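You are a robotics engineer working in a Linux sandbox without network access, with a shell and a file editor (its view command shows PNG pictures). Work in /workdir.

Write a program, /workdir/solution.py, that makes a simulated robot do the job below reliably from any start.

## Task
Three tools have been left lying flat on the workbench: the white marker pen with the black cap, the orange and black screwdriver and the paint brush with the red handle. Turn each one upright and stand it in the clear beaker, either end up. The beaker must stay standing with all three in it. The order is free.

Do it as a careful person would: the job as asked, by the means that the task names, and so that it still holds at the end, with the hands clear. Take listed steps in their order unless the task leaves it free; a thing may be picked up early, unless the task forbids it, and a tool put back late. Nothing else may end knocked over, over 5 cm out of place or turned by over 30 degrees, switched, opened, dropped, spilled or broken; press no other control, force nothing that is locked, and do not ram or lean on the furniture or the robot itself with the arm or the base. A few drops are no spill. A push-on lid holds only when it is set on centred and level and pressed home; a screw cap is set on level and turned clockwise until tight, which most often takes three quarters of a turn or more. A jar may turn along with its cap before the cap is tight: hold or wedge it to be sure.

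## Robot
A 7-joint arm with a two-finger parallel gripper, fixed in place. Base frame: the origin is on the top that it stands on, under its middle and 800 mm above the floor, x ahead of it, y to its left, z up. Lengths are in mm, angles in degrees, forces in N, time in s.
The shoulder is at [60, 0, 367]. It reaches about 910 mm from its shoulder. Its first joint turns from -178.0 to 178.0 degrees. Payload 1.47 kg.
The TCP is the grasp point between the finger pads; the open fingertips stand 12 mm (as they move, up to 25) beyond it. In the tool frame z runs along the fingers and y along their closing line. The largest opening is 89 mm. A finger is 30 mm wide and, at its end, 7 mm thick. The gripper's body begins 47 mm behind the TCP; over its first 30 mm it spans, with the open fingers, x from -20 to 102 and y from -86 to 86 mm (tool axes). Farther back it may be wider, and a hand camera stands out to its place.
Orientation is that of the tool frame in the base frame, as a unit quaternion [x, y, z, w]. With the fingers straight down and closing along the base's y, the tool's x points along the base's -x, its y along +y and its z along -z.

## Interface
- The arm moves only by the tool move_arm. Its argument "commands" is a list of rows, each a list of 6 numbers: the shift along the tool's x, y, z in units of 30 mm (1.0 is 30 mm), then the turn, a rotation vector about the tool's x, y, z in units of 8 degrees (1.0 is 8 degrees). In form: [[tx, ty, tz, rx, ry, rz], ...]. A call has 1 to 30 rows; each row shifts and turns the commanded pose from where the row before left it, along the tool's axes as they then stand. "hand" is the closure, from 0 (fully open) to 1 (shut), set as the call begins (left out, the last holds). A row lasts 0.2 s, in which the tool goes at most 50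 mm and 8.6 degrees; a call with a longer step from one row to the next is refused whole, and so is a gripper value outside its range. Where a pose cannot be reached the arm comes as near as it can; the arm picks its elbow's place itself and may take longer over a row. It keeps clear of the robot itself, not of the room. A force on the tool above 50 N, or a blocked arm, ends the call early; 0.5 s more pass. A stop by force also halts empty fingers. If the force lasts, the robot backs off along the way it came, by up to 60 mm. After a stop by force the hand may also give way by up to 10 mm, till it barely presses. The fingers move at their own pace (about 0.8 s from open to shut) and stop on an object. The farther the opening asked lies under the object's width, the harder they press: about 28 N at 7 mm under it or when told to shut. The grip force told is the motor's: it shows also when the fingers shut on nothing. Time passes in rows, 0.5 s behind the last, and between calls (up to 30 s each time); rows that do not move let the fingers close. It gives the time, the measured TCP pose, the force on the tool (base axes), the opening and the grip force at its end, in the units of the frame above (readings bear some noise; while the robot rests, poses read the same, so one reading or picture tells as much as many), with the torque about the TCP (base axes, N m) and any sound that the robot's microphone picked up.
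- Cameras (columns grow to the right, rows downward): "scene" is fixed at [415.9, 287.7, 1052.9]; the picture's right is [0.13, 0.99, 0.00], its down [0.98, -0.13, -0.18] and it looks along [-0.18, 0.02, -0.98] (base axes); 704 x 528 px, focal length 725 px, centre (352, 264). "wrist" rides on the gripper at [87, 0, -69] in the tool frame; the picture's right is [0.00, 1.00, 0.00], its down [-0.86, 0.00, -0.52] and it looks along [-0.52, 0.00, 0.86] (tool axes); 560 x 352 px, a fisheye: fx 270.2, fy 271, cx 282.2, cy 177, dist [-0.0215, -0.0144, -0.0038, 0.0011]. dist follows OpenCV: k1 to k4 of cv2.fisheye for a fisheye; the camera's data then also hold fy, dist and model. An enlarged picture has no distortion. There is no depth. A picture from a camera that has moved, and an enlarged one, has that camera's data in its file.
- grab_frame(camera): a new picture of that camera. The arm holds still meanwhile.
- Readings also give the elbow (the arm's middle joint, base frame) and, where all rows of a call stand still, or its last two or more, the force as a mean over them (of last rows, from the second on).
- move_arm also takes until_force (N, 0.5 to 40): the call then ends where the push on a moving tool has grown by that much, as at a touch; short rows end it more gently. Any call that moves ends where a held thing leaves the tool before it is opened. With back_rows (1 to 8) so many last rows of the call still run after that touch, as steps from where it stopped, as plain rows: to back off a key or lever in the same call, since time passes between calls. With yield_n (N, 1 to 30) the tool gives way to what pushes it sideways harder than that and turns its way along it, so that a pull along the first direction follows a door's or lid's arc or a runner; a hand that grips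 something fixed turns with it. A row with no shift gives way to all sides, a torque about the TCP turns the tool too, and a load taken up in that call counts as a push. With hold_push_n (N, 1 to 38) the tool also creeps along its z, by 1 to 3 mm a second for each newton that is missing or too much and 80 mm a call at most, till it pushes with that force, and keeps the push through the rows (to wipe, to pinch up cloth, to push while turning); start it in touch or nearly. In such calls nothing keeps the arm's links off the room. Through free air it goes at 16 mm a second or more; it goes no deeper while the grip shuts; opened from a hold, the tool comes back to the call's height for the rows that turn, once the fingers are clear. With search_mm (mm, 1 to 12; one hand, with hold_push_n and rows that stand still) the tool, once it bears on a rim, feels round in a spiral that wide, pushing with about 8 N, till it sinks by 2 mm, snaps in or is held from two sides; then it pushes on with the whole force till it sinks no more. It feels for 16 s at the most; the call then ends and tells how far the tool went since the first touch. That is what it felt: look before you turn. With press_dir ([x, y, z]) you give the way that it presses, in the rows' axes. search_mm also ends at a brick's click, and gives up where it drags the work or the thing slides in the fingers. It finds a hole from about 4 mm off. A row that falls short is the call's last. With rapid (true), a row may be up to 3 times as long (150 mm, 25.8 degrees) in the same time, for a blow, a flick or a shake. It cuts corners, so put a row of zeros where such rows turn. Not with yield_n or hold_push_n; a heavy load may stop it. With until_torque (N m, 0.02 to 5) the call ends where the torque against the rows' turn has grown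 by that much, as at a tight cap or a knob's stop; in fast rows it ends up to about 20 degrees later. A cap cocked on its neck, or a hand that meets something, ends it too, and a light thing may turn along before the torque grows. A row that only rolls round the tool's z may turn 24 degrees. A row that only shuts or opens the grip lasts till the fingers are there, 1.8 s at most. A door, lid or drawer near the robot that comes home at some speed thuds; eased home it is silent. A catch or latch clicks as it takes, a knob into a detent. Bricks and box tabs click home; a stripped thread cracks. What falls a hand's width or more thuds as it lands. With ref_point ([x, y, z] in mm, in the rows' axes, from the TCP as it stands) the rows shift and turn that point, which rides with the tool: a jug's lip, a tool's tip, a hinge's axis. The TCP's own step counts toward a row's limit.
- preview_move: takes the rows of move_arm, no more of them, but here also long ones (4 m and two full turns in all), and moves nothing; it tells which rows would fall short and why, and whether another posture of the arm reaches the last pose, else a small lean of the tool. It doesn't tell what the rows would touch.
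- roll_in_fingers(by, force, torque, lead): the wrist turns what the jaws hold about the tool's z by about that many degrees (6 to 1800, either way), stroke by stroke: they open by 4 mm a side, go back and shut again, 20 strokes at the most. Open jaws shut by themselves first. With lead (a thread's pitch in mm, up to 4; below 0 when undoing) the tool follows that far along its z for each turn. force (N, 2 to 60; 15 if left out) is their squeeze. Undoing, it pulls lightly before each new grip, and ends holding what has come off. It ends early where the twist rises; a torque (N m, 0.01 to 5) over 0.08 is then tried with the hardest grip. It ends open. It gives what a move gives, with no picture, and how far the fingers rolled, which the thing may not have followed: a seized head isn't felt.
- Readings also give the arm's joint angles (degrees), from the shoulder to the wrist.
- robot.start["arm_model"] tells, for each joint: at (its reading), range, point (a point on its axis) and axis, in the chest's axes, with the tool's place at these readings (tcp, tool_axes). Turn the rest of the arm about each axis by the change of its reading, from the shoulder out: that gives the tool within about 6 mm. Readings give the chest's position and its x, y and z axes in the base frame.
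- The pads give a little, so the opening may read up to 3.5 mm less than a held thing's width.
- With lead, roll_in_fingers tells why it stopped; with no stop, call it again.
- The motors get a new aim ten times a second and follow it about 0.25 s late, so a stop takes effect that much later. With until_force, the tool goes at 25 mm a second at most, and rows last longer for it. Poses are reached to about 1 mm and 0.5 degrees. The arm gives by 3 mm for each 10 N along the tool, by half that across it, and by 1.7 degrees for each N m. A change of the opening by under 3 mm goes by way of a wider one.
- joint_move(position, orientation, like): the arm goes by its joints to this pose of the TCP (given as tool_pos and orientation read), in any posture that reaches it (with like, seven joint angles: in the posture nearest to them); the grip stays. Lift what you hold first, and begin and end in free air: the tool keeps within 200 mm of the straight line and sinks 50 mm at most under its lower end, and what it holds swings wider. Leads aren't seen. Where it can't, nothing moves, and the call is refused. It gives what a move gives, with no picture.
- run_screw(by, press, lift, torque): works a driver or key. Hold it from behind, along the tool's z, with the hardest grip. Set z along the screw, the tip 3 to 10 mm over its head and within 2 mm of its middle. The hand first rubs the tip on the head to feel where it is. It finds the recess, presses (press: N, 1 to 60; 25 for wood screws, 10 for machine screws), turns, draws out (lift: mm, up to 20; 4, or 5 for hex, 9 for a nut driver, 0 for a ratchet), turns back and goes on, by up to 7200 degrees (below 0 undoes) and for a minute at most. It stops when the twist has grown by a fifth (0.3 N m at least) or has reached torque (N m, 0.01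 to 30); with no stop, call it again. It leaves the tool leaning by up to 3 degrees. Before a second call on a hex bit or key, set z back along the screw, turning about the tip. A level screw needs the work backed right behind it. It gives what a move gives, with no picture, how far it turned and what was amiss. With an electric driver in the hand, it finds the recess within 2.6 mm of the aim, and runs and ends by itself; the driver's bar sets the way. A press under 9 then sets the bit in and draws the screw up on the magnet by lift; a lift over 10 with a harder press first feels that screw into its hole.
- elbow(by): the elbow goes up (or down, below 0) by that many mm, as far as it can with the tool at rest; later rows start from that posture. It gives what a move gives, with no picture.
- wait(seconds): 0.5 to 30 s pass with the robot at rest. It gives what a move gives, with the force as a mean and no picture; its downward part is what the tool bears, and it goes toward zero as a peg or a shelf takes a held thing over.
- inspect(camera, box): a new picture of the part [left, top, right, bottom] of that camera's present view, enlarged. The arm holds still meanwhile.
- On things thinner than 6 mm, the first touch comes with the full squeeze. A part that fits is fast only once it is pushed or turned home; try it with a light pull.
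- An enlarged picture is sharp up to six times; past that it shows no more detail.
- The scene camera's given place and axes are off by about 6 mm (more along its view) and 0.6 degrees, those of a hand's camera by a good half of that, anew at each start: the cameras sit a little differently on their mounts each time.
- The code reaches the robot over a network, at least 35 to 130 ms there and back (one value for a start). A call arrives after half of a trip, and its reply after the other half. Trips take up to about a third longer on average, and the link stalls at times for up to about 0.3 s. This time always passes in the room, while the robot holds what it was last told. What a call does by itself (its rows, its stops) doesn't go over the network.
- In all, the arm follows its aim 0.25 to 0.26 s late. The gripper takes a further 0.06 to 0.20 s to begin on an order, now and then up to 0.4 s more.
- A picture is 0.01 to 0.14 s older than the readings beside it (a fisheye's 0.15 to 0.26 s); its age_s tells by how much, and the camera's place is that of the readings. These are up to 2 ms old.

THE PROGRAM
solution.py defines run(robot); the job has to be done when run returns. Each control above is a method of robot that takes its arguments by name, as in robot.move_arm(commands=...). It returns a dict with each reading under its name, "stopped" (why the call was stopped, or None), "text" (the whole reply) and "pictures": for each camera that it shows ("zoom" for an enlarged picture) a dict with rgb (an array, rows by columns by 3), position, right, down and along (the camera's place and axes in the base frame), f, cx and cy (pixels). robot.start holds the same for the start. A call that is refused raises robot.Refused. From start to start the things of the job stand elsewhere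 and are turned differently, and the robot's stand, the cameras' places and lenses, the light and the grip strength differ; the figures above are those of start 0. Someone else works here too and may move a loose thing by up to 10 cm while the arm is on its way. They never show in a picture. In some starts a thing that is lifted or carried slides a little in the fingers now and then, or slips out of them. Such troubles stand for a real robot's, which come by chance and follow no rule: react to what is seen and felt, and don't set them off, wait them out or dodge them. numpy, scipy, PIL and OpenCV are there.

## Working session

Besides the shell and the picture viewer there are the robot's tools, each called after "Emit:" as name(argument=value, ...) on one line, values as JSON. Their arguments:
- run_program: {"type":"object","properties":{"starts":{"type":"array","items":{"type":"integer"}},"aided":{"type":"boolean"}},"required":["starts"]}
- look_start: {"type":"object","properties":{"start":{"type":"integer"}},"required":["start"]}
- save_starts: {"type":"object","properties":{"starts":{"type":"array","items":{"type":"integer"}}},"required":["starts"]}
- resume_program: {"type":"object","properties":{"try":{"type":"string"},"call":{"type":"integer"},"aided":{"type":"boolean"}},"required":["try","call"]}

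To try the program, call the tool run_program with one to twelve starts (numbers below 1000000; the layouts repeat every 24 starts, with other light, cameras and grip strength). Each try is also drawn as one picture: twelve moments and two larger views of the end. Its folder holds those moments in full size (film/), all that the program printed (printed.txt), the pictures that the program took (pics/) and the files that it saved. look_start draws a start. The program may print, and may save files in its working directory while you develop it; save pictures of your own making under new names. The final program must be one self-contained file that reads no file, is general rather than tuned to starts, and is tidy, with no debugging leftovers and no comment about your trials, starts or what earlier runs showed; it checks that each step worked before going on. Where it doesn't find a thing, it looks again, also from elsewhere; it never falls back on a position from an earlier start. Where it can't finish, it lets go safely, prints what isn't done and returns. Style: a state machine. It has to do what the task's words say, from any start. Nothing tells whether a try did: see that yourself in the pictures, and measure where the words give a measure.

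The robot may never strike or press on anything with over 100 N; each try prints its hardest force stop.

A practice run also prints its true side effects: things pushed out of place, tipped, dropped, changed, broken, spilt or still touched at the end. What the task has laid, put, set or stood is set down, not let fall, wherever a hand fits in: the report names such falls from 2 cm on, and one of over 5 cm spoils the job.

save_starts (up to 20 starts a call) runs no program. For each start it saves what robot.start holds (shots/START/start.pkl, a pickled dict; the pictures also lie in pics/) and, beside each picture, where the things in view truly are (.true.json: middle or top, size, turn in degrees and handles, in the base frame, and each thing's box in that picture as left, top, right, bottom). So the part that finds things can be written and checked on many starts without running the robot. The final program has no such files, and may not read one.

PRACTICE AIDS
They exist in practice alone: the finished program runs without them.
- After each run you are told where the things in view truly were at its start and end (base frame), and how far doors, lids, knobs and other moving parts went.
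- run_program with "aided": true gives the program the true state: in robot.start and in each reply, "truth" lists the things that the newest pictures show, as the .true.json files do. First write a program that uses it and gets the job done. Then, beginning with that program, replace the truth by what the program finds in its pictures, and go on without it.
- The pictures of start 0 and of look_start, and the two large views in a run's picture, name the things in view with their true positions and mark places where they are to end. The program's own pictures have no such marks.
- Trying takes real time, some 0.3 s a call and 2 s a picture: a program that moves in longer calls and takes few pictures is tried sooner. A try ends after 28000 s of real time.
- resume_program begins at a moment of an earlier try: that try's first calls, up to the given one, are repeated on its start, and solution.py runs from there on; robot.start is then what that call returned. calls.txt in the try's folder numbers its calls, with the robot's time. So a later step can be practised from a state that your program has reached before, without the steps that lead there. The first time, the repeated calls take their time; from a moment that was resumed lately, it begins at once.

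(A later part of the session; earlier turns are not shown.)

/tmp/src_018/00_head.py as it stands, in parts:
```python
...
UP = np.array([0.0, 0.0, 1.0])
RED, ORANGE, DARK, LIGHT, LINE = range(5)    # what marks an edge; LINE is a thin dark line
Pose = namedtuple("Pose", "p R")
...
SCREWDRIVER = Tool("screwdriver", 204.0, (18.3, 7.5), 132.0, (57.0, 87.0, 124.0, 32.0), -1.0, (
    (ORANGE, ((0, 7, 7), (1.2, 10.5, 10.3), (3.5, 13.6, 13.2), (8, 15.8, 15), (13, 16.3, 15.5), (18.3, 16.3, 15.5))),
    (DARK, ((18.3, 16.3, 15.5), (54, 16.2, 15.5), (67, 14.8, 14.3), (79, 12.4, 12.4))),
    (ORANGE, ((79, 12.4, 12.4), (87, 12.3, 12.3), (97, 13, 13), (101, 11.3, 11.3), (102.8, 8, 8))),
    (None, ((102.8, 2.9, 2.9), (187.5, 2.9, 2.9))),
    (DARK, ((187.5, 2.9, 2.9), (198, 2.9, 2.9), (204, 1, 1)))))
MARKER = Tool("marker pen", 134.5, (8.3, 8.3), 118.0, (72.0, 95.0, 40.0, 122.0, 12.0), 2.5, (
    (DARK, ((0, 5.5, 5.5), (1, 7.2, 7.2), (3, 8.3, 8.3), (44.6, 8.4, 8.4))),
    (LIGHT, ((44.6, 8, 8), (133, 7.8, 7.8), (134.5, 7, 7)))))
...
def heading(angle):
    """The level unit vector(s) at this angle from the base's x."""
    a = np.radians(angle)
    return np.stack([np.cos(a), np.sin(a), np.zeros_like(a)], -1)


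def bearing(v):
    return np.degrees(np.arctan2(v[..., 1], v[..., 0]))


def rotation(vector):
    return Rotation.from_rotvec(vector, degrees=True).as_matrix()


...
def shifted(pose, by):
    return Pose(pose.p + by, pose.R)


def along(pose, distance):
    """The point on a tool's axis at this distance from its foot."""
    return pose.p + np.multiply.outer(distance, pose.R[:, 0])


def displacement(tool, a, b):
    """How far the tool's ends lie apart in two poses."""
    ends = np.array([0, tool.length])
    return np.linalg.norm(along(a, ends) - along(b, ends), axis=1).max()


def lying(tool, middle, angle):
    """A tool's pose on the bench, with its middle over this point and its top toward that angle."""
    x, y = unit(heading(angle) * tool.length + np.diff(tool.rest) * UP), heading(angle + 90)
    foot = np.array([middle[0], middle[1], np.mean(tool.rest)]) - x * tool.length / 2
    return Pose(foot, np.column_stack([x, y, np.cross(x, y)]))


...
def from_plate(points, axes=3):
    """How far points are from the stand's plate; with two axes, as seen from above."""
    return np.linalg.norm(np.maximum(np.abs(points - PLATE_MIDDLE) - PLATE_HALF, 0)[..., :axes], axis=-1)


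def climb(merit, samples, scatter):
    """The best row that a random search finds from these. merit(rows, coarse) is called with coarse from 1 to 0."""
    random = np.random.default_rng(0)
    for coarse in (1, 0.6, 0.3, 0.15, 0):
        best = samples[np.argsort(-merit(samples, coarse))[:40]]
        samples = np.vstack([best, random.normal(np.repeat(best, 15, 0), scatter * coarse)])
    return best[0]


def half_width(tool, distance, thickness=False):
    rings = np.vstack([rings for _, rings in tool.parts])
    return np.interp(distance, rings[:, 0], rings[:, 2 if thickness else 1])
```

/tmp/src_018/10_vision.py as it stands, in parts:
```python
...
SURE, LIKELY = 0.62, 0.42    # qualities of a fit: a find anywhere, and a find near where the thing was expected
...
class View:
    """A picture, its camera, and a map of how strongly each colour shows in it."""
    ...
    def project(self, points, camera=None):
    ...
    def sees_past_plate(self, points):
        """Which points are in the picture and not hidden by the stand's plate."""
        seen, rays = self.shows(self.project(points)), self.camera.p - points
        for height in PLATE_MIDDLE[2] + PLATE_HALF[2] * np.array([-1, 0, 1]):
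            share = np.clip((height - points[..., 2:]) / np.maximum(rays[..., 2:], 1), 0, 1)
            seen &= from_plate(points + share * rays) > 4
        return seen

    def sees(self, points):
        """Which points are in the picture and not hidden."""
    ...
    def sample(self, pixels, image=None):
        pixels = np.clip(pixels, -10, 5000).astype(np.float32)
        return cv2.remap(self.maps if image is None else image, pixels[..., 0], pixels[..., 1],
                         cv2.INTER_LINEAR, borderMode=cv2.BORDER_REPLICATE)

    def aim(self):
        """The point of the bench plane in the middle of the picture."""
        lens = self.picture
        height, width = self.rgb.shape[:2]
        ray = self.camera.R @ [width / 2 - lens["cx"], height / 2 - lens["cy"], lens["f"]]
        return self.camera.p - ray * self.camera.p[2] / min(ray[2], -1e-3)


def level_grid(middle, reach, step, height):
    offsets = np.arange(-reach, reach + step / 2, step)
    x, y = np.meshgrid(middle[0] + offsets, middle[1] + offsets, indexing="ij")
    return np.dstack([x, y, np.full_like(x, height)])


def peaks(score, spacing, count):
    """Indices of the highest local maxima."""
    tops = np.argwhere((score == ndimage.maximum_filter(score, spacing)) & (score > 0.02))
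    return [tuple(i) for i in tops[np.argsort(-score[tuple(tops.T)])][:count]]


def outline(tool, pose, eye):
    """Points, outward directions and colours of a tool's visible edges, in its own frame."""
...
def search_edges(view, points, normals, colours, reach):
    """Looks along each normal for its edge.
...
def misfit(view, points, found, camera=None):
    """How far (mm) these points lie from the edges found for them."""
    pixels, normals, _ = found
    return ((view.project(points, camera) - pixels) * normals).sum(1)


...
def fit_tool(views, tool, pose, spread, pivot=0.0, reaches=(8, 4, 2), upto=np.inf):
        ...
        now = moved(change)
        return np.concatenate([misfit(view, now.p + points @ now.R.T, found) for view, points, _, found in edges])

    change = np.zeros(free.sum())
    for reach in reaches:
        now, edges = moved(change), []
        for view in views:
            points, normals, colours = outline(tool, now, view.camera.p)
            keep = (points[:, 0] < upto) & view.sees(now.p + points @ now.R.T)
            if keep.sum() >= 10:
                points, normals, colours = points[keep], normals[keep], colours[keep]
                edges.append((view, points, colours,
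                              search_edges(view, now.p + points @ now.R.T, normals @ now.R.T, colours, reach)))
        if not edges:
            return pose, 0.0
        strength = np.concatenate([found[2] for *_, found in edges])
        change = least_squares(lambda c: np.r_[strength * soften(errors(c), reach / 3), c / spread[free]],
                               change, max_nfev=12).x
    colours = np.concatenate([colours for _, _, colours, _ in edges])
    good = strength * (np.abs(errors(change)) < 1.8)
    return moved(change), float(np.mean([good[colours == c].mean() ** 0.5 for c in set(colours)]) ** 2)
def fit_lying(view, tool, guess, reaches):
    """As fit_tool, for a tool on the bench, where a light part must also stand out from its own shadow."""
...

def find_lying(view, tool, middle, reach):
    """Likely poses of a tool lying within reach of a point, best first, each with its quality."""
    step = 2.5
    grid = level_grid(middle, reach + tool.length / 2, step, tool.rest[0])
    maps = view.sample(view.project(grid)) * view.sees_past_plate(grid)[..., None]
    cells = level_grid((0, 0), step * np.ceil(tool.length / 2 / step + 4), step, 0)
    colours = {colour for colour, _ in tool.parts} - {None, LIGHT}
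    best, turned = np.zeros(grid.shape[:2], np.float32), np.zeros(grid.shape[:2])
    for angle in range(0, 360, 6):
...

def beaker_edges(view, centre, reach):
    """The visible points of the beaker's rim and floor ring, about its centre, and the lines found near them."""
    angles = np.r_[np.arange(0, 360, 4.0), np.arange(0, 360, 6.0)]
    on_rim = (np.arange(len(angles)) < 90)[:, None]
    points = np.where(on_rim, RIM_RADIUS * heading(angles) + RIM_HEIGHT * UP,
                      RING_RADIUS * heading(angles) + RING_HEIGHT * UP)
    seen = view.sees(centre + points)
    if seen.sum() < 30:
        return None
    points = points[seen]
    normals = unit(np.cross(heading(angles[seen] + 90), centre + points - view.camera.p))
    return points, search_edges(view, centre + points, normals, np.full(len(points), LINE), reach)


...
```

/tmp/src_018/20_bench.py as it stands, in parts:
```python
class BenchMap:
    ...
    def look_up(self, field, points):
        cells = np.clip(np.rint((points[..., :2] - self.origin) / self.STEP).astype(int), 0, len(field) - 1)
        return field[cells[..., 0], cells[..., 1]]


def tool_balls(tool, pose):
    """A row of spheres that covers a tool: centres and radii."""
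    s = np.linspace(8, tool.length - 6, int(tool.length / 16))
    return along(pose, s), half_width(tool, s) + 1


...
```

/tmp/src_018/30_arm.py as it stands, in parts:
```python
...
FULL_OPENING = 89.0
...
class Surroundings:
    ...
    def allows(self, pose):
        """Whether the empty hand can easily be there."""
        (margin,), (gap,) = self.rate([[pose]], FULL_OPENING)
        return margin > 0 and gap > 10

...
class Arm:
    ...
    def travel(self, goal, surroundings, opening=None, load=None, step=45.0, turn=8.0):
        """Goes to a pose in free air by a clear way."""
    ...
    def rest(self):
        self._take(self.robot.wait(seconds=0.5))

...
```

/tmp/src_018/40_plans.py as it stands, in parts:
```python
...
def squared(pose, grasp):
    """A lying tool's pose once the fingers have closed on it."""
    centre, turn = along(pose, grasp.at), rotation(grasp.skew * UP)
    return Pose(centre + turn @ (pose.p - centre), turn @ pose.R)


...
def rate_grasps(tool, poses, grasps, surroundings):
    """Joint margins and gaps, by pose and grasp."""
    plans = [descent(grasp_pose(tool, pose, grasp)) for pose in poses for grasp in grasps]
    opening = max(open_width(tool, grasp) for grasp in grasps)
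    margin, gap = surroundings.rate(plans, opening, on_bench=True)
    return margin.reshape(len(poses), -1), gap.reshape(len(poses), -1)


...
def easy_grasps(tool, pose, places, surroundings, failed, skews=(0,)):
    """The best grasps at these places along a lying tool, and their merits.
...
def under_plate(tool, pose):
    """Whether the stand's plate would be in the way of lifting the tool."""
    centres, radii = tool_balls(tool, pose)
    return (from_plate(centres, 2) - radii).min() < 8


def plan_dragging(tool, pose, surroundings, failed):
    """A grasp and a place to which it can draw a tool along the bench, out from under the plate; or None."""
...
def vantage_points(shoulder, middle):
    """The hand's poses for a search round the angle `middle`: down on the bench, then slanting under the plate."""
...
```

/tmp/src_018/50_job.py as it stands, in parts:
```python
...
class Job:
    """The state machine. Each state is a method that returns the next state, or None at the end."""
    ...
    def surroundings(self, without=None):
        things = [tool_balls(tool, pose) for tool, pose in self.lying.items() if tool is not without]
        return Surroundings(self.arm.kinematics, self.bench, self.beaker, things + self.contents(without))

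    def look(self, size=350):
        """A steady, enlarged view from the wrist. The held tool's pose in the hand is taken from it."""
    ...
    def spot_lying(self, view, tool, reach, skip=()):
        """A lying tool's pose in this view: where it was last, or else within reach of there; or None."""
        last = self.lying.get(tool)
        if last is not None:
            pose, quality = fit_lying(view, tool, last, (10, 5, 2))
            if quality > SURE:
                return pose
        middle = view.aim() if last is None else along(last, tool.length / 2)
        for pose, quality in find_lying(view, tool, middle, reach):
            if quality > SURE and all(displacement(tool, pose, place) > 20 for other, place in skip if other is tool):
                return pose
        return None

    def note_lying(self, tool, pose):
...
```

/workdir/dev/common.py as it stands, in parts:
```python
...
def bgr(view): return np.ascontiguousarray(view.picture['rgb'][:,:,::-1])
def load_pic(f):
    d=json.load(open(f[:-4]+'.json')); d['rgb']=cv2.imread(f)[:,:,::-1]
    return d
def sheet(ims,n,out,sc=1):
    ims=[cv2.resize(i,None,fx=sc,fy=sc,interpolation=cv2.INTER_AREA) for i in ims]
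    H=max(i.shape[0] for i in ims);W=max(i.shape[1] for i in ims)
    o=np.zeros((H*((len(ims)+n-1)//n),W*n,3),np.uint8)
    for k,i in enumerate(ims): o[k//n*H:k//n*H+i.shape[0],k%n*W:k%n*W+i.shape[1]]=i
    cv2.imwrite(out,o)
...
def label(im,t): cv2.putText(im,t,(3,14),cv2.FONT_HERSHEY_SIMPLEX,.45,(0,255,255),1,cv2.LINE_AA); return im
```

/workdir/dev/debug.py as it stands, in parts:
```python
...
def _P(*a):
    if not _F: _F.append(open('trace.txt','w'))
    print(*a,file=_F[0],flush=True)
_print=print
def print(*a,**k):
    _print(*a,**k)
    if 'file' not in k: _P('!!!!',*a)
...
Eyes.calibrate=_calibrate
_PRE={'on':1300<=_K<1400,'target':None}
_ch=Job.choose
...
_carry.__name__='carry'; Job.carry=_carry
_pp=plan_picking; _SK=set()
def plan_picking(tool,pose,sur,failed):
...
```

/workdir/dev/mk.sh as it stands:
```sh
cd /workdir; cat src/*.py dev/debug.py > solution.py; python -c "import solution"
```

Emit:
run_program(starts=[16], aided=true)

```text
start 16: the program ran to its end; ended at 407 s after 245 calls; force stops 0; side effects: none; picture: runs/020_start16/film.png
truly, at the start (base frame, mm): marker pen middle [459.0, 376.0, 8.0], turned -135.0 degrees; lab beaker middle [327.0, 433.0, 48.0], turned 79.0 degrees; cross screwdriver middle [196.0, 211.0, 15.0], turned 69.0 degrees; grease brush middle [478.0, 533.0, 8.0], turned 168.0 degrees
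truly, at the end (base frame, mm): marker pen middle [282.0, 387.0, 79.0], turned -175.0 degrees; lab beaker middle [274.0, 364.0, 48.0], turned 80.0 degrees; cross screwdriver middle [267.0, 372.0, 105.0], turned -19.0 degrees; grease brush middle [285.0, 351.0, 114.0], turned 129.0 degrees; housing lid middle [495.0, 212.0, 56.0], turned -132.0 degrees; clip jaw middle [432.0, 93.0, 13.0], turned to -0.0 degrees (shut 0.0, open 20.0); clip jaw middle [355.0, 87.0, 13.0], turned to -0.0 degrees (shut 0.0, open 20.0); housing lid middle [576.0, 138.0, 56.0], turned -140.0 degrees; mounting clip middle [361.0, 99.0, 10.0], turned -115.0 degrees; mounting clip middle [445.0, 92.0, 10.0], turned 175.0 degrees; clip jaw middle [428.0, 6.0, 13.0], turned to -0.0 degrees (shut 0.0, open 20.0); mounting clip middle [421.0, 18.0, 10.0], turned -60.0 degrees; module housing middle [498.0, 216.0, 26.0], turned -132.0 degrees; spacer middle [343.0, 11.0, 8.0], turned -95.0 degrees; module housing middle [580.0, 142.0, 26.0], turned -140.0 degrees; spacer middle [258.0, -25.0, 8.0], turned -135.0 degrees
truly, parts that move: parts scale tare button slides from 0 (shut) to 2 (open) mm: -0 at the start, -0 to -0 on the way, -0 at the end; clip jaw turns from 0 (shut) to 20 (open) degrees: -0 at the start, -0 to -0 on the way, -0 at the end; clip jaw turns from 0 (shut) to 20 (open) degrees: -0 at the start, -0 to -0 on the way, -0 at the end; clip jaw turns from 0 (shut) to 20 (open) degrees: -0 at the start, -0 to -0 on the way, -0 at the end; clip jaw turns from 0 (shut) to 20 (open) degrees: -0 at the start, -0 to -0 on the way, -0 at the end
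The step 'carry' has failed: out of reach
The step 'carry' has failed: out of reach
{'survey': 10, 'choose': 10, 'calibrate': 2, 'approach': 7, 'grip': 7, 'drag': 1, 'let_go': 4, 'lay_down': 3, 'carry': 5, 'after_block': 2, 'put_back': 2, 'aim': 3, 'insert': 3, 'release': 3, 'draw_back': 3, 'check': 3, 'finish': 1, 'report': 1} 245 calls
```

```bash
cd /workdir && cat > dev/t_16.py <<'E'
exec(open('/workdir/dev/common.py').read())
fs=[f'runs/019_start16/pics/{n}.png' for n in '024_zoom 029_zoom 036_zoom 047_zoom 050_zoom 054_zoom 058_zoom 062_zoom 065_zoom 069_zoom 078_zoom 082_zoom 085_zoom 089_zoom 092_zoom 096_zoom 099_zoom 103_zoom 106_zoom 111_zoom'.split()]
ims=[label(cv2.resize(cv2.imread(f),(380,380),interpolation=cv2.INTER_AREA),f[-12:-4]) for f in fs]
sheet(ims,5,'dev/t.png')
E
python dev/t_16.py; sed -n 20,135p runs/019_start16/calls.txt | awk '{printf "%s:%s:%s ",$1,$2,$4}'
```

```text
20:43.5:move_arm 21:47.0:move_arm 22:48.1:wait 23:48.2:inspect 24:50.0:move_arm 25:54.4:move_arm 26:54.5:grab_frame 27:58.1:move_arm 28:59.2:wait 29:59.3:inspect 30:63.3:move_arm 31:63.4:grab_frame 32:70.1:move_arm 33:71.4:joint_move 34:71.5:grab_frame 35:75.7:move_arm 36:76.8:wait 37:77.0:inspect 38:79.8:move_arm 39:80.9:wait 40:81.0:inspect 41:83.5:move_arm 42:84.6:wait 43:84.7:inspect 44:87.6:move_arm 45:88.7:wait 46:89.0:inspect 47:92.9:move_arm 48:94.0:wait 49:94.1:inspect 50:97.0:move_arm 51:98.1:wait 52:98.2:inspect 53:101.1:move_arm 54:102.2:wait 55:102.3:inspect 56:105.1:move_arm 57:105.2:grab_frame 58:111.3:move_arm 59:112.6:joint_move 60:112.7:grab_frame 61:117.2:move_arm 62:118.3:wait 63:118.4:inspect 64:121.3:move_arm 65:122.4:wait 66:122.5:inspect 67:126.1:move_arm 68:127.2:wait 69:127.3:inspect 70:129.7:move_arm 71:130.8:wait 72:130.9:inspect 73:134.9:move_arm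 74:136.0:wait 75:136.1:inspect 76:138.8:move_arm 77:139.9:wait 78:140.0:inspect 79:142.1:move_arm 80:143.2:wait 81:143.3:inspect 82:145.3:move_arm 83:146.5:wait 84:146.6:inspect 85:150.6:move_arm 86:151.7:wait 87:151.8:inspect 88:152.8:move_arm 89:156.3:move_arm 90:157.4:wait 91:157.5:inspect 92:158.4:move_arm 93:159.2:move_arm 94:160.0:move_arm 95:161.2:move_arm 96:162.4:move_arm 97:163.8:move_arm 98:166.6:move_arm 99:167.8:move_arm 100:170.1:move_arm 101:172.0:move_arm 102:173.2:move_arm 103:174.6:move_arm 104:175.8:move_arm 105:178.8:move_arm 106:180.2:joint_move 107:180.3:grab_frame 108:184.6:move_arm 109:186.0:joint_move 110:187.1:wait 111:187.2:inspect 112:188.3:move_arm 113:191.7:move_arm 114:192.8:wait 115:192.9:inspect 116:193.8:move_arm 117:194.6:move_arm 118:195.4:move_arm 119:196.7:move_arm 120:197.9:move_arm 121:199.3:move_arm 122:200.4:wait 123:200.5:inspect 124:205.4:move_arm 125:206.5:wait 126:206.6:inspect 127:209.7:move_arm 128:210.8:wait 129:210.9:inspect 130:212.1:move_arm 131:212.9:move_arm 132:216.6:move_arm 133:221.0:move_arm 134:222.1:wait 135:222.2:inspect 
```

View /workdir/dev/t.png

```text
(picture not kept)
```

```bash
cd /workdir && cut -c1-170 runs/020_start16/trace.txt | grep -v "lying marker\|lying paint" | sed -n 1,125p
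```

```text
    0 #0 == survey  
      beaker [314.8 451.4] q 0.65/5 last 0.23 err [-12.6  16.4]
      lying screwdriver (array([146.3, 131.7]), 69) q 0.78/3 last 0.18 err [-12.1  17.5  -2.2] tilt -3.0 (true 0)
    2 #2 == choose  
    2 #2 == calibrate  
      beaker [332.1 433.1] q 0.95/6 last 0.11 err [ 4.7 -1.9]
      beaker [328.8 439.6] q 0.77/6 last 0.77 err [1.4 4.7]
      beaker [271.  363.4] q 0.68/6 last 0.01 err [-4.4 -1.6]
   27 #12 == survey  
      beaker [263.1 381.4] q 0.66/6 last 0.00 err [-12.2  16.4]
      lying screwdriver (array([146.5, 131.8]), 69) q 0.82/1 last 0.82 err [-12.1  17.6  -2.2] tilt -3.0 (true 0)
   32 #14 == choose  
   32 #14 == calibrate  
      beaker [280.5 363.7] q 0.95/6 last 0.11 err [ 5.2 -1.2]
      beaker [276.8 369.9] q 0.80/6 last 0.80 err [1.5 4.9]
      beaker [271.6 363.9] q 0.95/6 last 0.95 err [-3.8 -1. ]
      calibrated [276.  364.1   0. ] (array([2.2, 2.5, 3.7]), [-0.28, -0.02, -0.22]) err [ 0.6 -0.8]
      beaker [263.1 381.4] q 0.66/6 last 0.18 err [-12.3  16.4]
   55 #26 == survey  
      beaker [276.  364.1] q 0.66/6 last 0.66 err [ 0.6 -0.8]
      lying screwdriver (array([159.4, 114.5]), 69) q 0.79/5 last 0.33 err [ 0.8  0.3 -2.3] tilt -3.0 (true 0)
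   56 #28 == choose  
   56 #28 == approach screwdriver ((124.0, 12, 14, False, 0), 'DRAG')
      lying screwdriver (array([159.3, 113.5]), 69) q 0.96/1 last 0.96 err [ 0.6 -0.5 -2.2] tilt -3.0 (true 0)
      lying screwdriver (array([159.5, 113.6]), 69) q 0.96/1 last 0.96 err [ 1.  -0.5 -2.2] tilt -3.0 (true 0)
   76 #36 == grip screwdriver 
   79 #40 == drag screwdriver 
   82 #41 == let_go screwdriver 
   86 #44 == survey screwdriver 
      beaker [276.  364.1] q 0.66/6 last 0.66 err [ 0.6 -0.8]
      lying screwdriver (array([215.9, 115.1]), 70) q 0.88/1 last 0.88 err [ 0.2  0.4 -2.3] tilt -3.0 (true 22)
   92 #47 == choose screwdriver 
   92 #47 == approach screwdriver ((57.0, -25, 0, True, 0), 'RELAY')
      lying screwdriver (array([216. , 114.5]), 70) q 0.94/1 last 0.94 err [-0.1 -0.1 -2.3] tilt -3.0 (true 22)
      lying screwdriver (array([217.5, 115.5]), 70) q 0.71/1 last 0.71 err [ 0.5  1.2 -2.4] tilt -3.0 (true 22)
  103 #54 == grip screwdriver 
  109 #59 == lay_down screwdriver 
      route: top 134 inland 144 turn 48.0
      [stop] #63 move_arm stopped in row 5: the force on the tool changed by as much a F [0.9, -0.3, 1.1] z 32.1 w 32.3
  119 #63 == let_go screwdriver 
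  123 #66 == survey screwdriver 
      beaker [276.  364.1] q 0.66/6 last 0.66 err [ 0.6 -0.8]
      lying screwdriver (array([164.1, 259.2]), -15) q 0.87/1 last 0.87 err [ 2.5  0.7 -2.2] tilt -3.0 (true 22)
  126 #68 == choose screwdriver 
  126 #68 == approach screwdriver ((132.0, 42, -4, False, 0), '')
      lying screwdriver (array([163.4, 258.4]), -15) q 0.92/1 last 0.92 err [ 1.9  0.1 -2.2] tilt -3.0 (true 22)
      lying screwdriver (array([163. , 258.6]), -15) q 0.96/1 last 0.96 err [ 1.5  0.5 -2.2] tilt -3.0 (true 22)
  139 #75 == grip screwdriver 
      held q 0.94 foot moved [-0.3 -0.9 -1.6] turn [ 0.  -0.7  0.2] err [ 1.1  0.7 -2.6] tilt -2.4 (true 23)
  147 #83 == carry screwdriver 
      plan screwdriver side 45 room 14.4
!!!! The step 'carry' has failed: out of reach
  147 #83 == after_block screwdriver 
  150 #85 == put_back screwdriver 
  150 #85 == lay_down screwdriver 
      route: top 147 inland 144 turn 15.0
  157 #89 == let_go screwdriver 
  161 #92 == survey screwdriver 
      beaker [276.  364.1] q 0.66/6 last 0.66 err [ 0.6 -0.8]
      lying screwdriver (array([179.3, 251.8]), 0) q 0.86/1 last 0.86 err [ 2.1  0.5 -2.3] tilt -3.0 (true 22)
  167 #94 == choose screwdriver 
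  167 #94 == approach screwdriver ((132.0, 42, -4, False, 0), '')
      lying screwdriver (array([178.7, 251. ]), 0) q 0.93/1 last 0.93 err [ 1.5  0.1 -2.2] tilt -3.0 (true 22)
      lying screwdriver (array([178., 251.]), 0) q 0.92/1 last 0.92 err [ 0.8  0.5 -2.2] tilt -3.0 (true 22)
  180 #101 == grip screwdriver 
      held q 0.95 foot moved [-0.3 -1.1 -0.9] turn [ 0.  -0.4  0.3] err [ 0.4  0.5 -3. ] tilt -2.7 (true 22)
  186 #107 == carry screwdriver 
      plan screwdriver side 45 room 14.4
!!!! The step 'carry' has failed: out of reach
  186 #107 == after_block screwdriver 
  189 #109 == put_back screwdriver 
  189 #109 == lay_down screwdriver 
      route: top 145 inland 144 turn 11.0
  196 #113 == let_go screwdriver 
  200 #116 == survey screwdriver 
      beaker [276.  364.1] q 0.66/6 last 0.66 err [ 0.6 -0.8]
      lying screwdriver (array([182.9, 277.6]), -15) q 0.85/1 last 0.85 err [ 2.1  0.4 -2.3] tilt -3.0 (true 22)
  205 #118 == choose screwdriver 
  205 #118 == approach screwdriver ((132.0, 42, 0, False, 0), '')
      lying screwdriver (array([182.2, 277.1]), -15) q 0.92/1 last 0.92 err [ 1.5  0.1 -2.3] tilt -3.0 (true 22)
      lying screwdriver (array([181.6, 276.8]), -15) q 0.96/1 last 0.96 err [ 1.  -0.  -2.2] tilt -3.0 (true 22)
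  217 #125 == grip screwdriver 
      held q 0.95 foot moved [-1.7 -1.  -0.6] turn [ 0.  -0.3  0.3] err [ 0.3  0.8 -3.1] tilt -2.8 (true 22)
  225 #133 == carry screwdriver 
      plan screwdriver side 0 room 14.4
      route: top 218 inland 140 turn 186.0
      held q 0.87 foot moved [-1.6  1.1 -4.9] turn [-0.  -2.2 -0.1] err [-3.4 -1.2  0.7] tilt 88.0 (true 95)
      beaker [275.8 365.1] q 0.68/6 last 0.68 err [0.4 0.1]
      plan screwdriver side -30 room 14.4
  233 #136 == aim screwdriver line [-0.2  0.1 -0.3  0.2] rest [-13.7   7.9 -13.7   7.9]
      held q 0.87 foot moved [-1.8  1.5 -4.8] turn [-0.  -2.1 -0.3] err [-3.2  0.6  0.5] tilt 89.6 (true 93)
      beaker [276.7 363.6] q 0.46/6 last 0.44 err [ 1.3 -1.4]
  240 #142 == insert screwdriver 
      held q 0.83 foot moved [-1.9 -0.1 -4.2] turn [-0.  -1.8  0.4] err [-3.5  0.1  0.2] tilt 88.8 (true 93)
      beaker [276.  364.3] q 0.73/6 last 0.73 err [ 0.6 -0.7]
  250 #146 == release screwdriver 
      [stop] #148 move_arm stopped in row 13: the force on the tool changed by as much  F [1.3, -0.3, 0.6] z 142.0 w 6.0
  255 #148 == draw_back screwdriver 
  260 #151 == survey screwdriver 
      beaker [275.3 364.6] q 0.58/6 last 0.58 err [ 1.  -1.4]
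  264 #154 == check screwdriver 
      beaker [274.9 364.2] q 0.67/6 last 0.66 err [ 0.6 -1.8]
      beaker [276.1 364.9] q 0.65/6 last 0.65 err [ 1.7 -1. ]
      standing screwdriver q 0.81 foot [-10.8   6.9   1.5] mouth [-11.8   7. ] was [-13.4   7.4] [-13.    7.4] err [-3.7 -0.4  0.5] tilt 89.4 (true 93)
  273 #160 == choose screwdriver 
      plan marker pen side 345 room 5.3
  273 #160 == approach marker pen ((118.0, 42, 0, False, 0), '')
  284 #167 == grip marker pen 
      held q 0.80 foot moved [-0.7 -0.2 -4.3] turn [ 0.  -2.1  0. ] err [ 0.8 -0.3 -0.4] tilt 2.0 (true 3)
  292 #175 == carry marker pen 
      plan marker pen side 0 room 5.3
      route: top 180 inland 159 turn 111.0
      held q 0.83 foot moved [-0.   0.4 -8.6] turn [-0.  -4.2 -0. ] err [-1.  -0.9 -0.4] tilt 88.0 (true 88)
      beaker [274.8 365.6] q 0.61/6 last 0.61 err [ 0.5 -0.4]
      plan marker pen side -8 room 5.3
  298 #178 == aim marker pen line [ 14.2  -9.6  13.2 -10.2] rest [19.5  8.9  9.9 19. ]
      held q 0.84 foot moved [-0.3  0.8 -7.8] turn [-0.  -3.8 -0.2] err [-0.1 -0.3 -0.7] tilt 88.9 (true 89)
      beaker [276.2 365. ] q 0.60/6 last 0.59 err [ 1.9 -0.9]
  305 #184 == insert marker pen 
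      held q 0.89 foot moved [-0.3  1.  -7.2] turn [-0.  -3.5 -0.3] err [ 0.3 -0.7 -0.8] tilt 89.4 (true 89)
      beaker [275.1 365.6] q 0.73/6 last 0.73 err [ 0.7 -0.4]
  314 #188 == release marker pen 
      [stop] #190 move_arm stopped in row 11: the force on the tool changed by as much  F [-0.7, -0.1, 0.7] z 132.2 w 17.2
  321 #190 == draw_back marker pen 
  326 #193 == survey marker pen 
```

```bash
cd /workdir && cat > dev/t_16.py <<'E'
exec(open('/workdir/dev/common.py').read())
T=SCREWDRIVER; true=lying(T,(135,220),62.)
ims=[]
for n in '033_scene 036_zoom 047_zoom 065_zoom 069_zoom 096_zoom 099_zoom 103_zoom'.split():
    v=View(load_pic(f'runs/019_start16/pics/{n}.png'))
    g=true
    if 'scene' in n: g=shifted(true,np.array([-12,17,0.]))
    pose,q=fit_lying(v,T,g,(10,5,2))
    P,N,C=outline(T,pose,v.camera.p); keep=v.sees(pose.p+P@pose.R.T)
    f=search_edges(v,pose.p+P[keep]@pose.R.T,N[keep]@pose.R.T,C[keep],2)
    good=f[2]*(np.abs(misfit(v,pose.p+P[keep]@pose.R.T,f))<1.8)
    S=P[keep][:,0]
    print(n,'q %.2f'%q,'d %.1f'%displacement(T,pose,true),'parts',[(int(m.sum()),round(float(good[m].mean()),2) if m.any() else None) for m in (S<18.3,(S>=18.3)&(S<79),(S>=79)&(S<110),S>150)],'find',[(round(qq,2),round(displacement(T,p,true))) for p,qq in find_lying(v,T,along(true,102),130)])
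    im=bgr(v)
    for p,gd in zip(v.project(pose.p+P[keep]@pose.R.T),good): cv2.circle(im,tuple(np.rint(p).astype(int).tolist()),2,(0,int(255*gd),int(255*(1-gd))),-1)
    c=v.project(along(pose,np.array([100.])))[0].astype(int); h=70 if 'scene' in n else 200
    im=cv2.copyMakeBorder(im,h,h,h,h,0)[c[1]:c[1]+2*h,c[0]:c[0]+2*h]
    ims.append(label(cv2.resize(im,(480,480)),n))
sheet(ims,4,'dev/t.png')
E
python dev/t_16.py
```

```text
033_scene q 0.68 d 30.5 parts [(0, None), (7, 0.08), (37, 0.78), (16, 0.94)] find [(0.31, 291), (0.22, 133)]
036_zoom q 0.47 d 11.6 parts [(11, 0.0), (43, 0.33), (37, 0.71), (16, 0.62)] find [(0.49, 12), (0.49, 11), (0.09, 293), (0.02, 316)]
047_zoom q 0.60 d 10.1 parts [(1, 0.0), (24, 0.38), (37, 0.86), (16, 0.67)] find [(0.42, 304), (0.38, 306), (0.31, 42), (0.27, 302)]
065_zoom q 0.56 d 13.8 parts [(6, 0.0), (43, 0.35), (37, 0.74), (16, 0.69)] find [(0.56, 13), (0.53, 14), (0.21, 298), (0.18, 290)]
069_zoom q 0.50 d 11.9 parts [(9, 0.0), (43, 0.35), (37, 0.73), (16, 0.69)] find [(0.49, 11), (0.09, 293), (0.04, 318), (0.03, 314)]
096_zoom q 0.56 d 13.8 parts [(6, 0.0), (43, 0.35), (37, 0.74), (16, 0.69)] find [(0.57, 14), (0.56, 14), (0.2, 298), (0.18, 290)]
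099_zoom q 0.44 d 9.8 parts [(16, 0.41), (56, 0.08), (37, 0.73), (16, 0.69)] find [(0.28, 34), (0.22, 294), (0.17, 295), (0.15, 309)]
103_zoom q 0.42 d 9.8 parts [(19, 0.67), (56, 0.1), (37, 0.62), (16, 0.67)] find [(0.46, 6), (0.39, 21), (0.19, 201), (0.09, 254)]
```

View /workdir/dev/t.png

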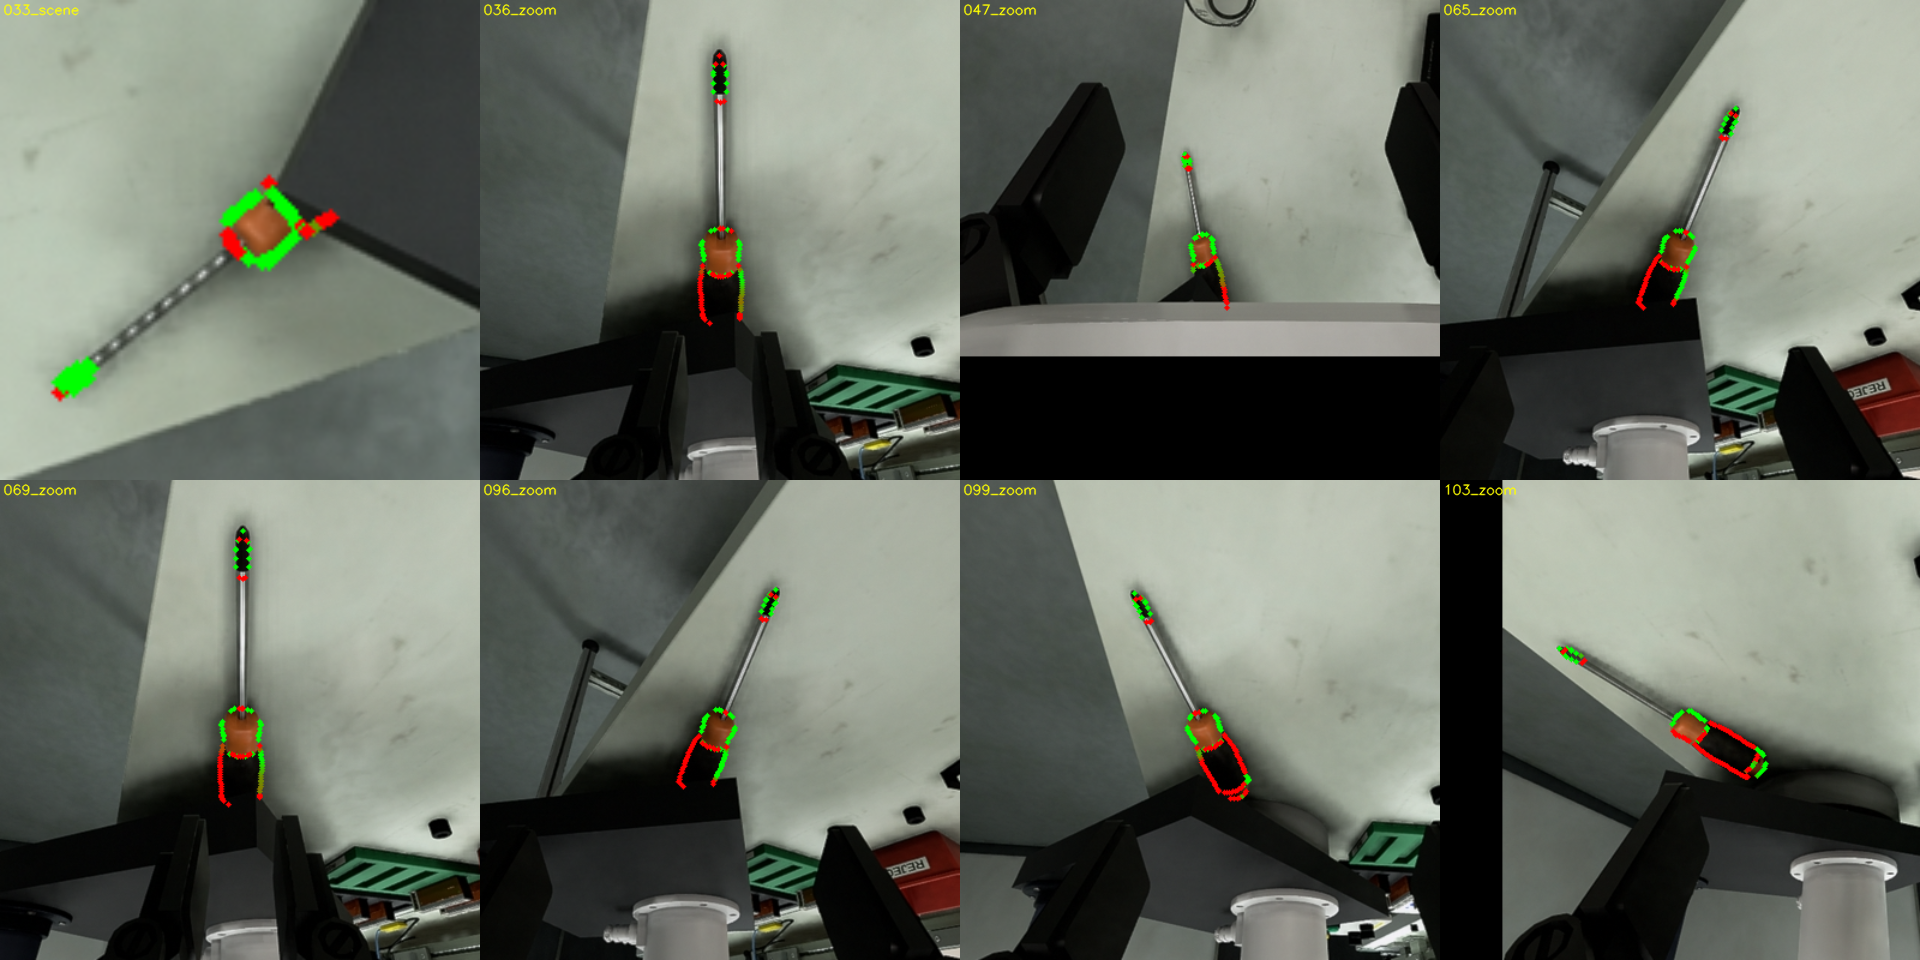

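```bash
cd /workdir && cat dev/ed.py && python - <<'E'
p='src/10_vision.py'; s=open(p).read()
def sub(a,b):
    global s
    assert s.count(a)==1,(s.count(a),a); s=s.replace(a,b)
sub("""            keep = (points[:, 0] < upto) & view.sees(now.p + points @ now.R.T)
            if keep.sum() >= 10:""","""            placed = now.p + points @ now.R.T
            keep = (points[:, 0] < upto) & view.sees(placed) & ~(in_shade(placed) & (colours == DARK))
            if keep.sum() >= 10:""")
sub("""                edges.append((view, points, colours,
                              search_edges(view, now.p + points @ now.R.T, normals @ now.R.T, colours, reach)))""",
"""                found = search_edges(view, placed[keep], normals @ now.R.T, colours, reach)
                edges.append((view, points, colours, found))""")
a=s.index("def find_lying("); b=s.index("def beaker_edges(")
s=s[:a]+'''def rough_places(view, tool, parts, middle, reach):
    """Poses within reach of a point in which the colours of these parts of a lying tool show, best first."""
    step = 2.5
    grid = level_grid(middle, reach + tool.length / 2, step, tool.rest[0])
    maps = view.sample(view.project(grid)) * view.sees_past_plate(grid)[..., None]
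    cells = level_grid((0, 0), step * np.ceil(tool.length / 2 / step + 4), step, 0)
    best, turned = np.zeros(grid.shape[:2], np.float32), np.zeros(grid.shape[:2])
    for angle in range(0, 360, 6):
        s, off = cells @ heading(angle) + tool.length / 2, np.abs(cells @ heading(angle + 90))
        body = off < half_width(tool, s)
        scores = []
        for colour in {colour for colour, _ in parts} - {None, LIGHT}:
            inside = body & np.any([(s > r[0][0]) & (s < r[-1][0]) for c, r in parts if c == colour], 0)
            around = ndimage.binary_dilation(inside, iterations=3) & ~inside
            scores.append(cv2.filter2D(maps[..., colour], -1, inside / inside.sum() - around / around.sum()))
        score = np.min(scores, 0)
        turned[score > best], best = angle, np.maximum(best, score)
    return [lying(tool, grid[index], turned[index]) for index in peaks(best, 9, 12) if best[index] > 0.2]


def find_lying(view, tool, middle, reach):
    """Likely poses of a tool lying within reach of a point, best first, each with its quality."""
    places = rough_places(view, tool, tool.parts, middle, reach)
    if tool is MARKER:    # only its cap stands out, which leaves open which way it points
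        guesses = [[turned_about(place, 22.0, by) for by in (-6, 0, 6, 174, 180, 186)] for place in places]
    else:
        guesses = [[place] for place in places[:4]]
    if tool is SCREWDRIVER:    # its collar and tip still show when the handle is under the stand's plate
        guesses += [[place] for place in rough_places(view, tool, tool.parts[2:], middle, reach)[:4]]
    fits = [max((fit_lying(view, tool, guess, (6, 3)) for guess in some), key=lambda fit: fit[1]) for some in guesses]
    return sorted(fits, key=lambda fit: -fit[1])


'''+s[b:]
open(p,'w').write(s)

p='src/00_head.py'; s=open(p).read()
sub('''def climb(''','''def in_shade(points):
    """Which points are so near the bench under the stand's plate that dark things do not stand out there."""
    return (from_plate(points, 2) < 20) & (points[..., 2] < 40)


def climb(''')
sub('''def displacement(''','''def turned_about(pose, distance, angle):
    """A lying tool's pose, turned on the bench about the point at this distance from its foot."""
    centre, turn = along(pose, distance), rotation(angle * UP)
    return Pose(centre + turn @ (pose.p - centre), turn @ pose.R)


def displacement(''')
open(p,'w').write(s)

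p='src/40_plans.py'; s=open(p).read()
sub('''    centre, turn = along(pose, grasp.at), rotation(grasp.skew * UP)
    return Pose(centre + turn @ (pose.p - centre), turn @ pose.R)
''','''    return turned_about(pose, grasp.at, grasp.skew)
''')
open(p,'w').write(s)

p='src/50_job.py'; s=open(p).read()
sub('''        last = self.lying.get(tool)
        if last is not None:
            pose, quality = fit_lying(view, tool, last, (10, 5, 2))
            if quality > SURE:
                return pose
        middle = view.aim() if last is None else along(last, tool.length / 2)
        for pose, quality in find_lying(view, tool, middle, reach):
            if quality > SURE and all(displacement(tool, pose, place) > 20 for other, place in skip if other is tool):
                return pose
        return None
''','''        last = self.lying.get(tool)
        same, sameness = (None, 0) if last is None else fit_lying(view, tool, last, (10, 5, 2))
        if sameness > SURE:
            return same
        middle = view.aim() if last is None else along(last, tool.length / 2)
        for pose, quality in find_lying(view, tool, middle, reach):
            if quality > SURE and all(displacement(tool, pose, place) > 20 for other, place in skip if other is tool):
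                return pose
        return same if sameness > LIKELY and displacement(tool, last, same) < 9 else None
''')
open(p,'w').write(s)
E
python dev/t_16.py
```

```text
def sub(f,a,b):
    s=open(f).read(); assert s.count(a)==1,(f,a,s.count(a)); open(f,'w').write(s.replace(a,b))
def between(f,a,b,new):
    s=open(f).read(); assert s.count(a)==1,(f,a,s.count(a)); i=s.index(a); j=s.index(b,i) if b else len(s); open(f,'w').write(s[:i]+new+s[j:])
033_scene q 0.77 d 29.6 parts [(0, None), (5, 0.1), (37, 0.81), (16, 0.81)] find [(0.77, 30), (0.15, 131), (0.12, 184), (0.07, 289)]
036_zoom q 0.59 d 11.2 parts [(9, 0.0), (42, 0.34), (37, 0.68), (16, 0.54)] find [(0.67, 13), (0.67, 13), (0.51, 11), (0.2, 284), (0.19, 207), (0.16, 228), (0.16, 223), (0.0, 316)]
047_zoom q 0.69 d 10.2 parts [(0, None), (23, 0.37), (37, 0.84), (16, 0.53)] find [(0.66, 10), (0.42, 306), (0.38, 302), (0.32, 302), (0.14, 25)]
065_zoom q 0.63 d 13.3 parts [(6, 0.0), (41, 0.36), (37, 0.73), (16, 0.55)] find [(0.64, 13), (0.61, 14), (0.61, 14), (0.27, 291), (0.22, 145), (0.21, 298), (0.18, 148), (0.07, 225)]
069_zoom q 0.61 d 11.4 parts [(9, 0.0), (42, 0.36), (37, 0.69), (16, 0.56)] find [(0.66, 13), (0.55, 11), (0.2, 208), (0.18, 238), (0.18, 286), (0.0, 316), (0.0, 312)]
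096_zoom q 0.64 d 13.3 parts [(6, 0.0), (41, 0.37), (37, 0.81), (16, 0.55)] find [(0.75, 14), (0.64, 13), (0.63, 14), (0.27, 292), (0.24, 144), (0.21, 298), (0.19, 147), (0.07, 226)]
099_zoom q 0.58 d 8.8 parts [(13, 0.63), (56, 0.08), (37, 0.62), (16, 0.5)] find [(0.64, 10), (0.61, 9), (0.31, 310), (0.27, 293), (0.21, 312), (0.1, 228), (0.06, 213), (0.05, 283)]
103_zoom q 0.71 d 10.1 parts [(19, 0.68), (56, 0.1), (37, 0.62), (16, 0.67)] find [(0.59, 10), (0.58, 13), (0.54, 15), (0.17, 96), (0.12, 12), (0.09, 256), (0.07, 186), (0.06, 195)]
```

```bash
cd /workdir && python - <<'E'
s=open('dev/debug.py').read()
a=s.index("_PRE={'on'"); b=s.index("_pp=plan_picking")
s=s[:a]+'''_PRE={'on':1300<=_K<1400,'phase':'new','n':0,'rng':np.random.default_rng(_K)}
_ch=Job.choose
def _new_target(self):
    rng=_PRE['rng']; tool=SCREWDRIVER; S=self.surroundings(without=tool); M=self.bench
    for _ in range(20000):
        p0=lying(tool,rng.uniform((185,205),(300,305)),rng.uniform(0,360))
        if (from_plate(tool_balls(tool,p0)[0],2)).min()<15: continue
        pose=lying(tool,along(p0,102)+rng.uniform(30,100)*heading(rng.uniform(0,360)),bearing(p0.R[:,0])); c,r=tool_balls(tool,pose)
        n=(from_plate(c,2)==0).sum()
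        if n<(3,5,5,4)[_PRE['n']%4] or (np.linalg.norm((c-self.beaker)[:,:2],axis=1)-r-33).min()<0: continue
        if M.look_up(M.inland,c[1:8]).min()<-15 or np.linalg.norm(c[:,:2],axis=1).min()<125: continue
        plan=plan_dragging(tool,pose,S,[])
        if plan is None: _P('      no plan for',along(pose,102),bearing(pose.R[:,0])); continue
        return pose,plan,n
def _choose(self):
    tool=SCREWDRIVER
    if not _PRE['on'] or self.eyes.wrist_correction is None: return _ch(self)
    if _PRE['phase']=='recover':
        if tool in self.given_up: _print('RECOVER FAILED',self.given_up[tool]); return None
        if under_plate(tool,self.lying[tool]):
            r=_ch(self)
            if self.tool is not tool or r!=self.approach: _print('RECOVER: NO PLAN'); return None
            return r
        _print('RECOVERED after',_S['n']-_PRE['t'],'calls'); _PRE['phase']='new'
    if _PRE['phase']=='new':
        _PRE['n']+=1
        if _PRE['n']>4: return None
        _PRE['target'],_PRE['plan'],n=_new_target(self); _PRE['phase']='bring'; self.picks.clear(); self.mistaken=[]; self.failed=[]
        _print('PRELUDE balls under',n,along(_PRE['target'],102)[:2],round(float(bearing(_PRE['target'].R[:,0]))))
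    grasp,place=_PRE['plan']; p0=self.lying[tool]; S=self.surroundings(without=tool); self.tool=tool
    if displacement(tool,p0,place)<14:
        self.grasp,self.place,self.dragging=grasp,_PRE['target'],True; _PRE['phase']='push'; return self.approach
    if under_plate(tool,p0): return _ch(self)
    gs,ms=easy_grasps(tool,p0,tool.balance,S,[]); (m,),(g,)=rate_grasps(tool,[place],gs,S); ok=np.flatnonzero((m>0)&(g>0))
    if not len(ok): _print('  cannot bring'); _PRE['phase']='new'; _PRE['n']-=1; return self.choose
    self.grasp,self.place,self.dragging=gs[ok[0]],place,False; _PRE['phase']='bring'
    return self.approach
_choose.__name__='choose'; Job.choose=_choose
_lg=Job.let_go
def _let_go(self):
    pushed=_PRE['on'] and _PRE['phase']=='push' and self.held is not None
    r=_lg(self)
    if pushed:
        self.lying.pop(self.tool,None); _PRE['phase']='recover'; _P('      PRELUDE done')
        sh=self.arm.kinematics.shoulder
        for goal in vantage_points(sh,bearing(self.overview.aim()-sh))[-3:]:
            if self.surroundings().allows(goal):
                self.arm.travel(goal,self.surroundings(),FULL_OPENING); self.spot_lying(self.look(),SCREWDRIVER,300)
        _PRE['t']=_S['n']
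    return r
_let_go.__name__='let_go'; Job.let_go=_let_go
'''+s[b:]
open('dev/debug.py','w').write(s)
E
sh dev/mk.sh
```

```text
(no output)
```

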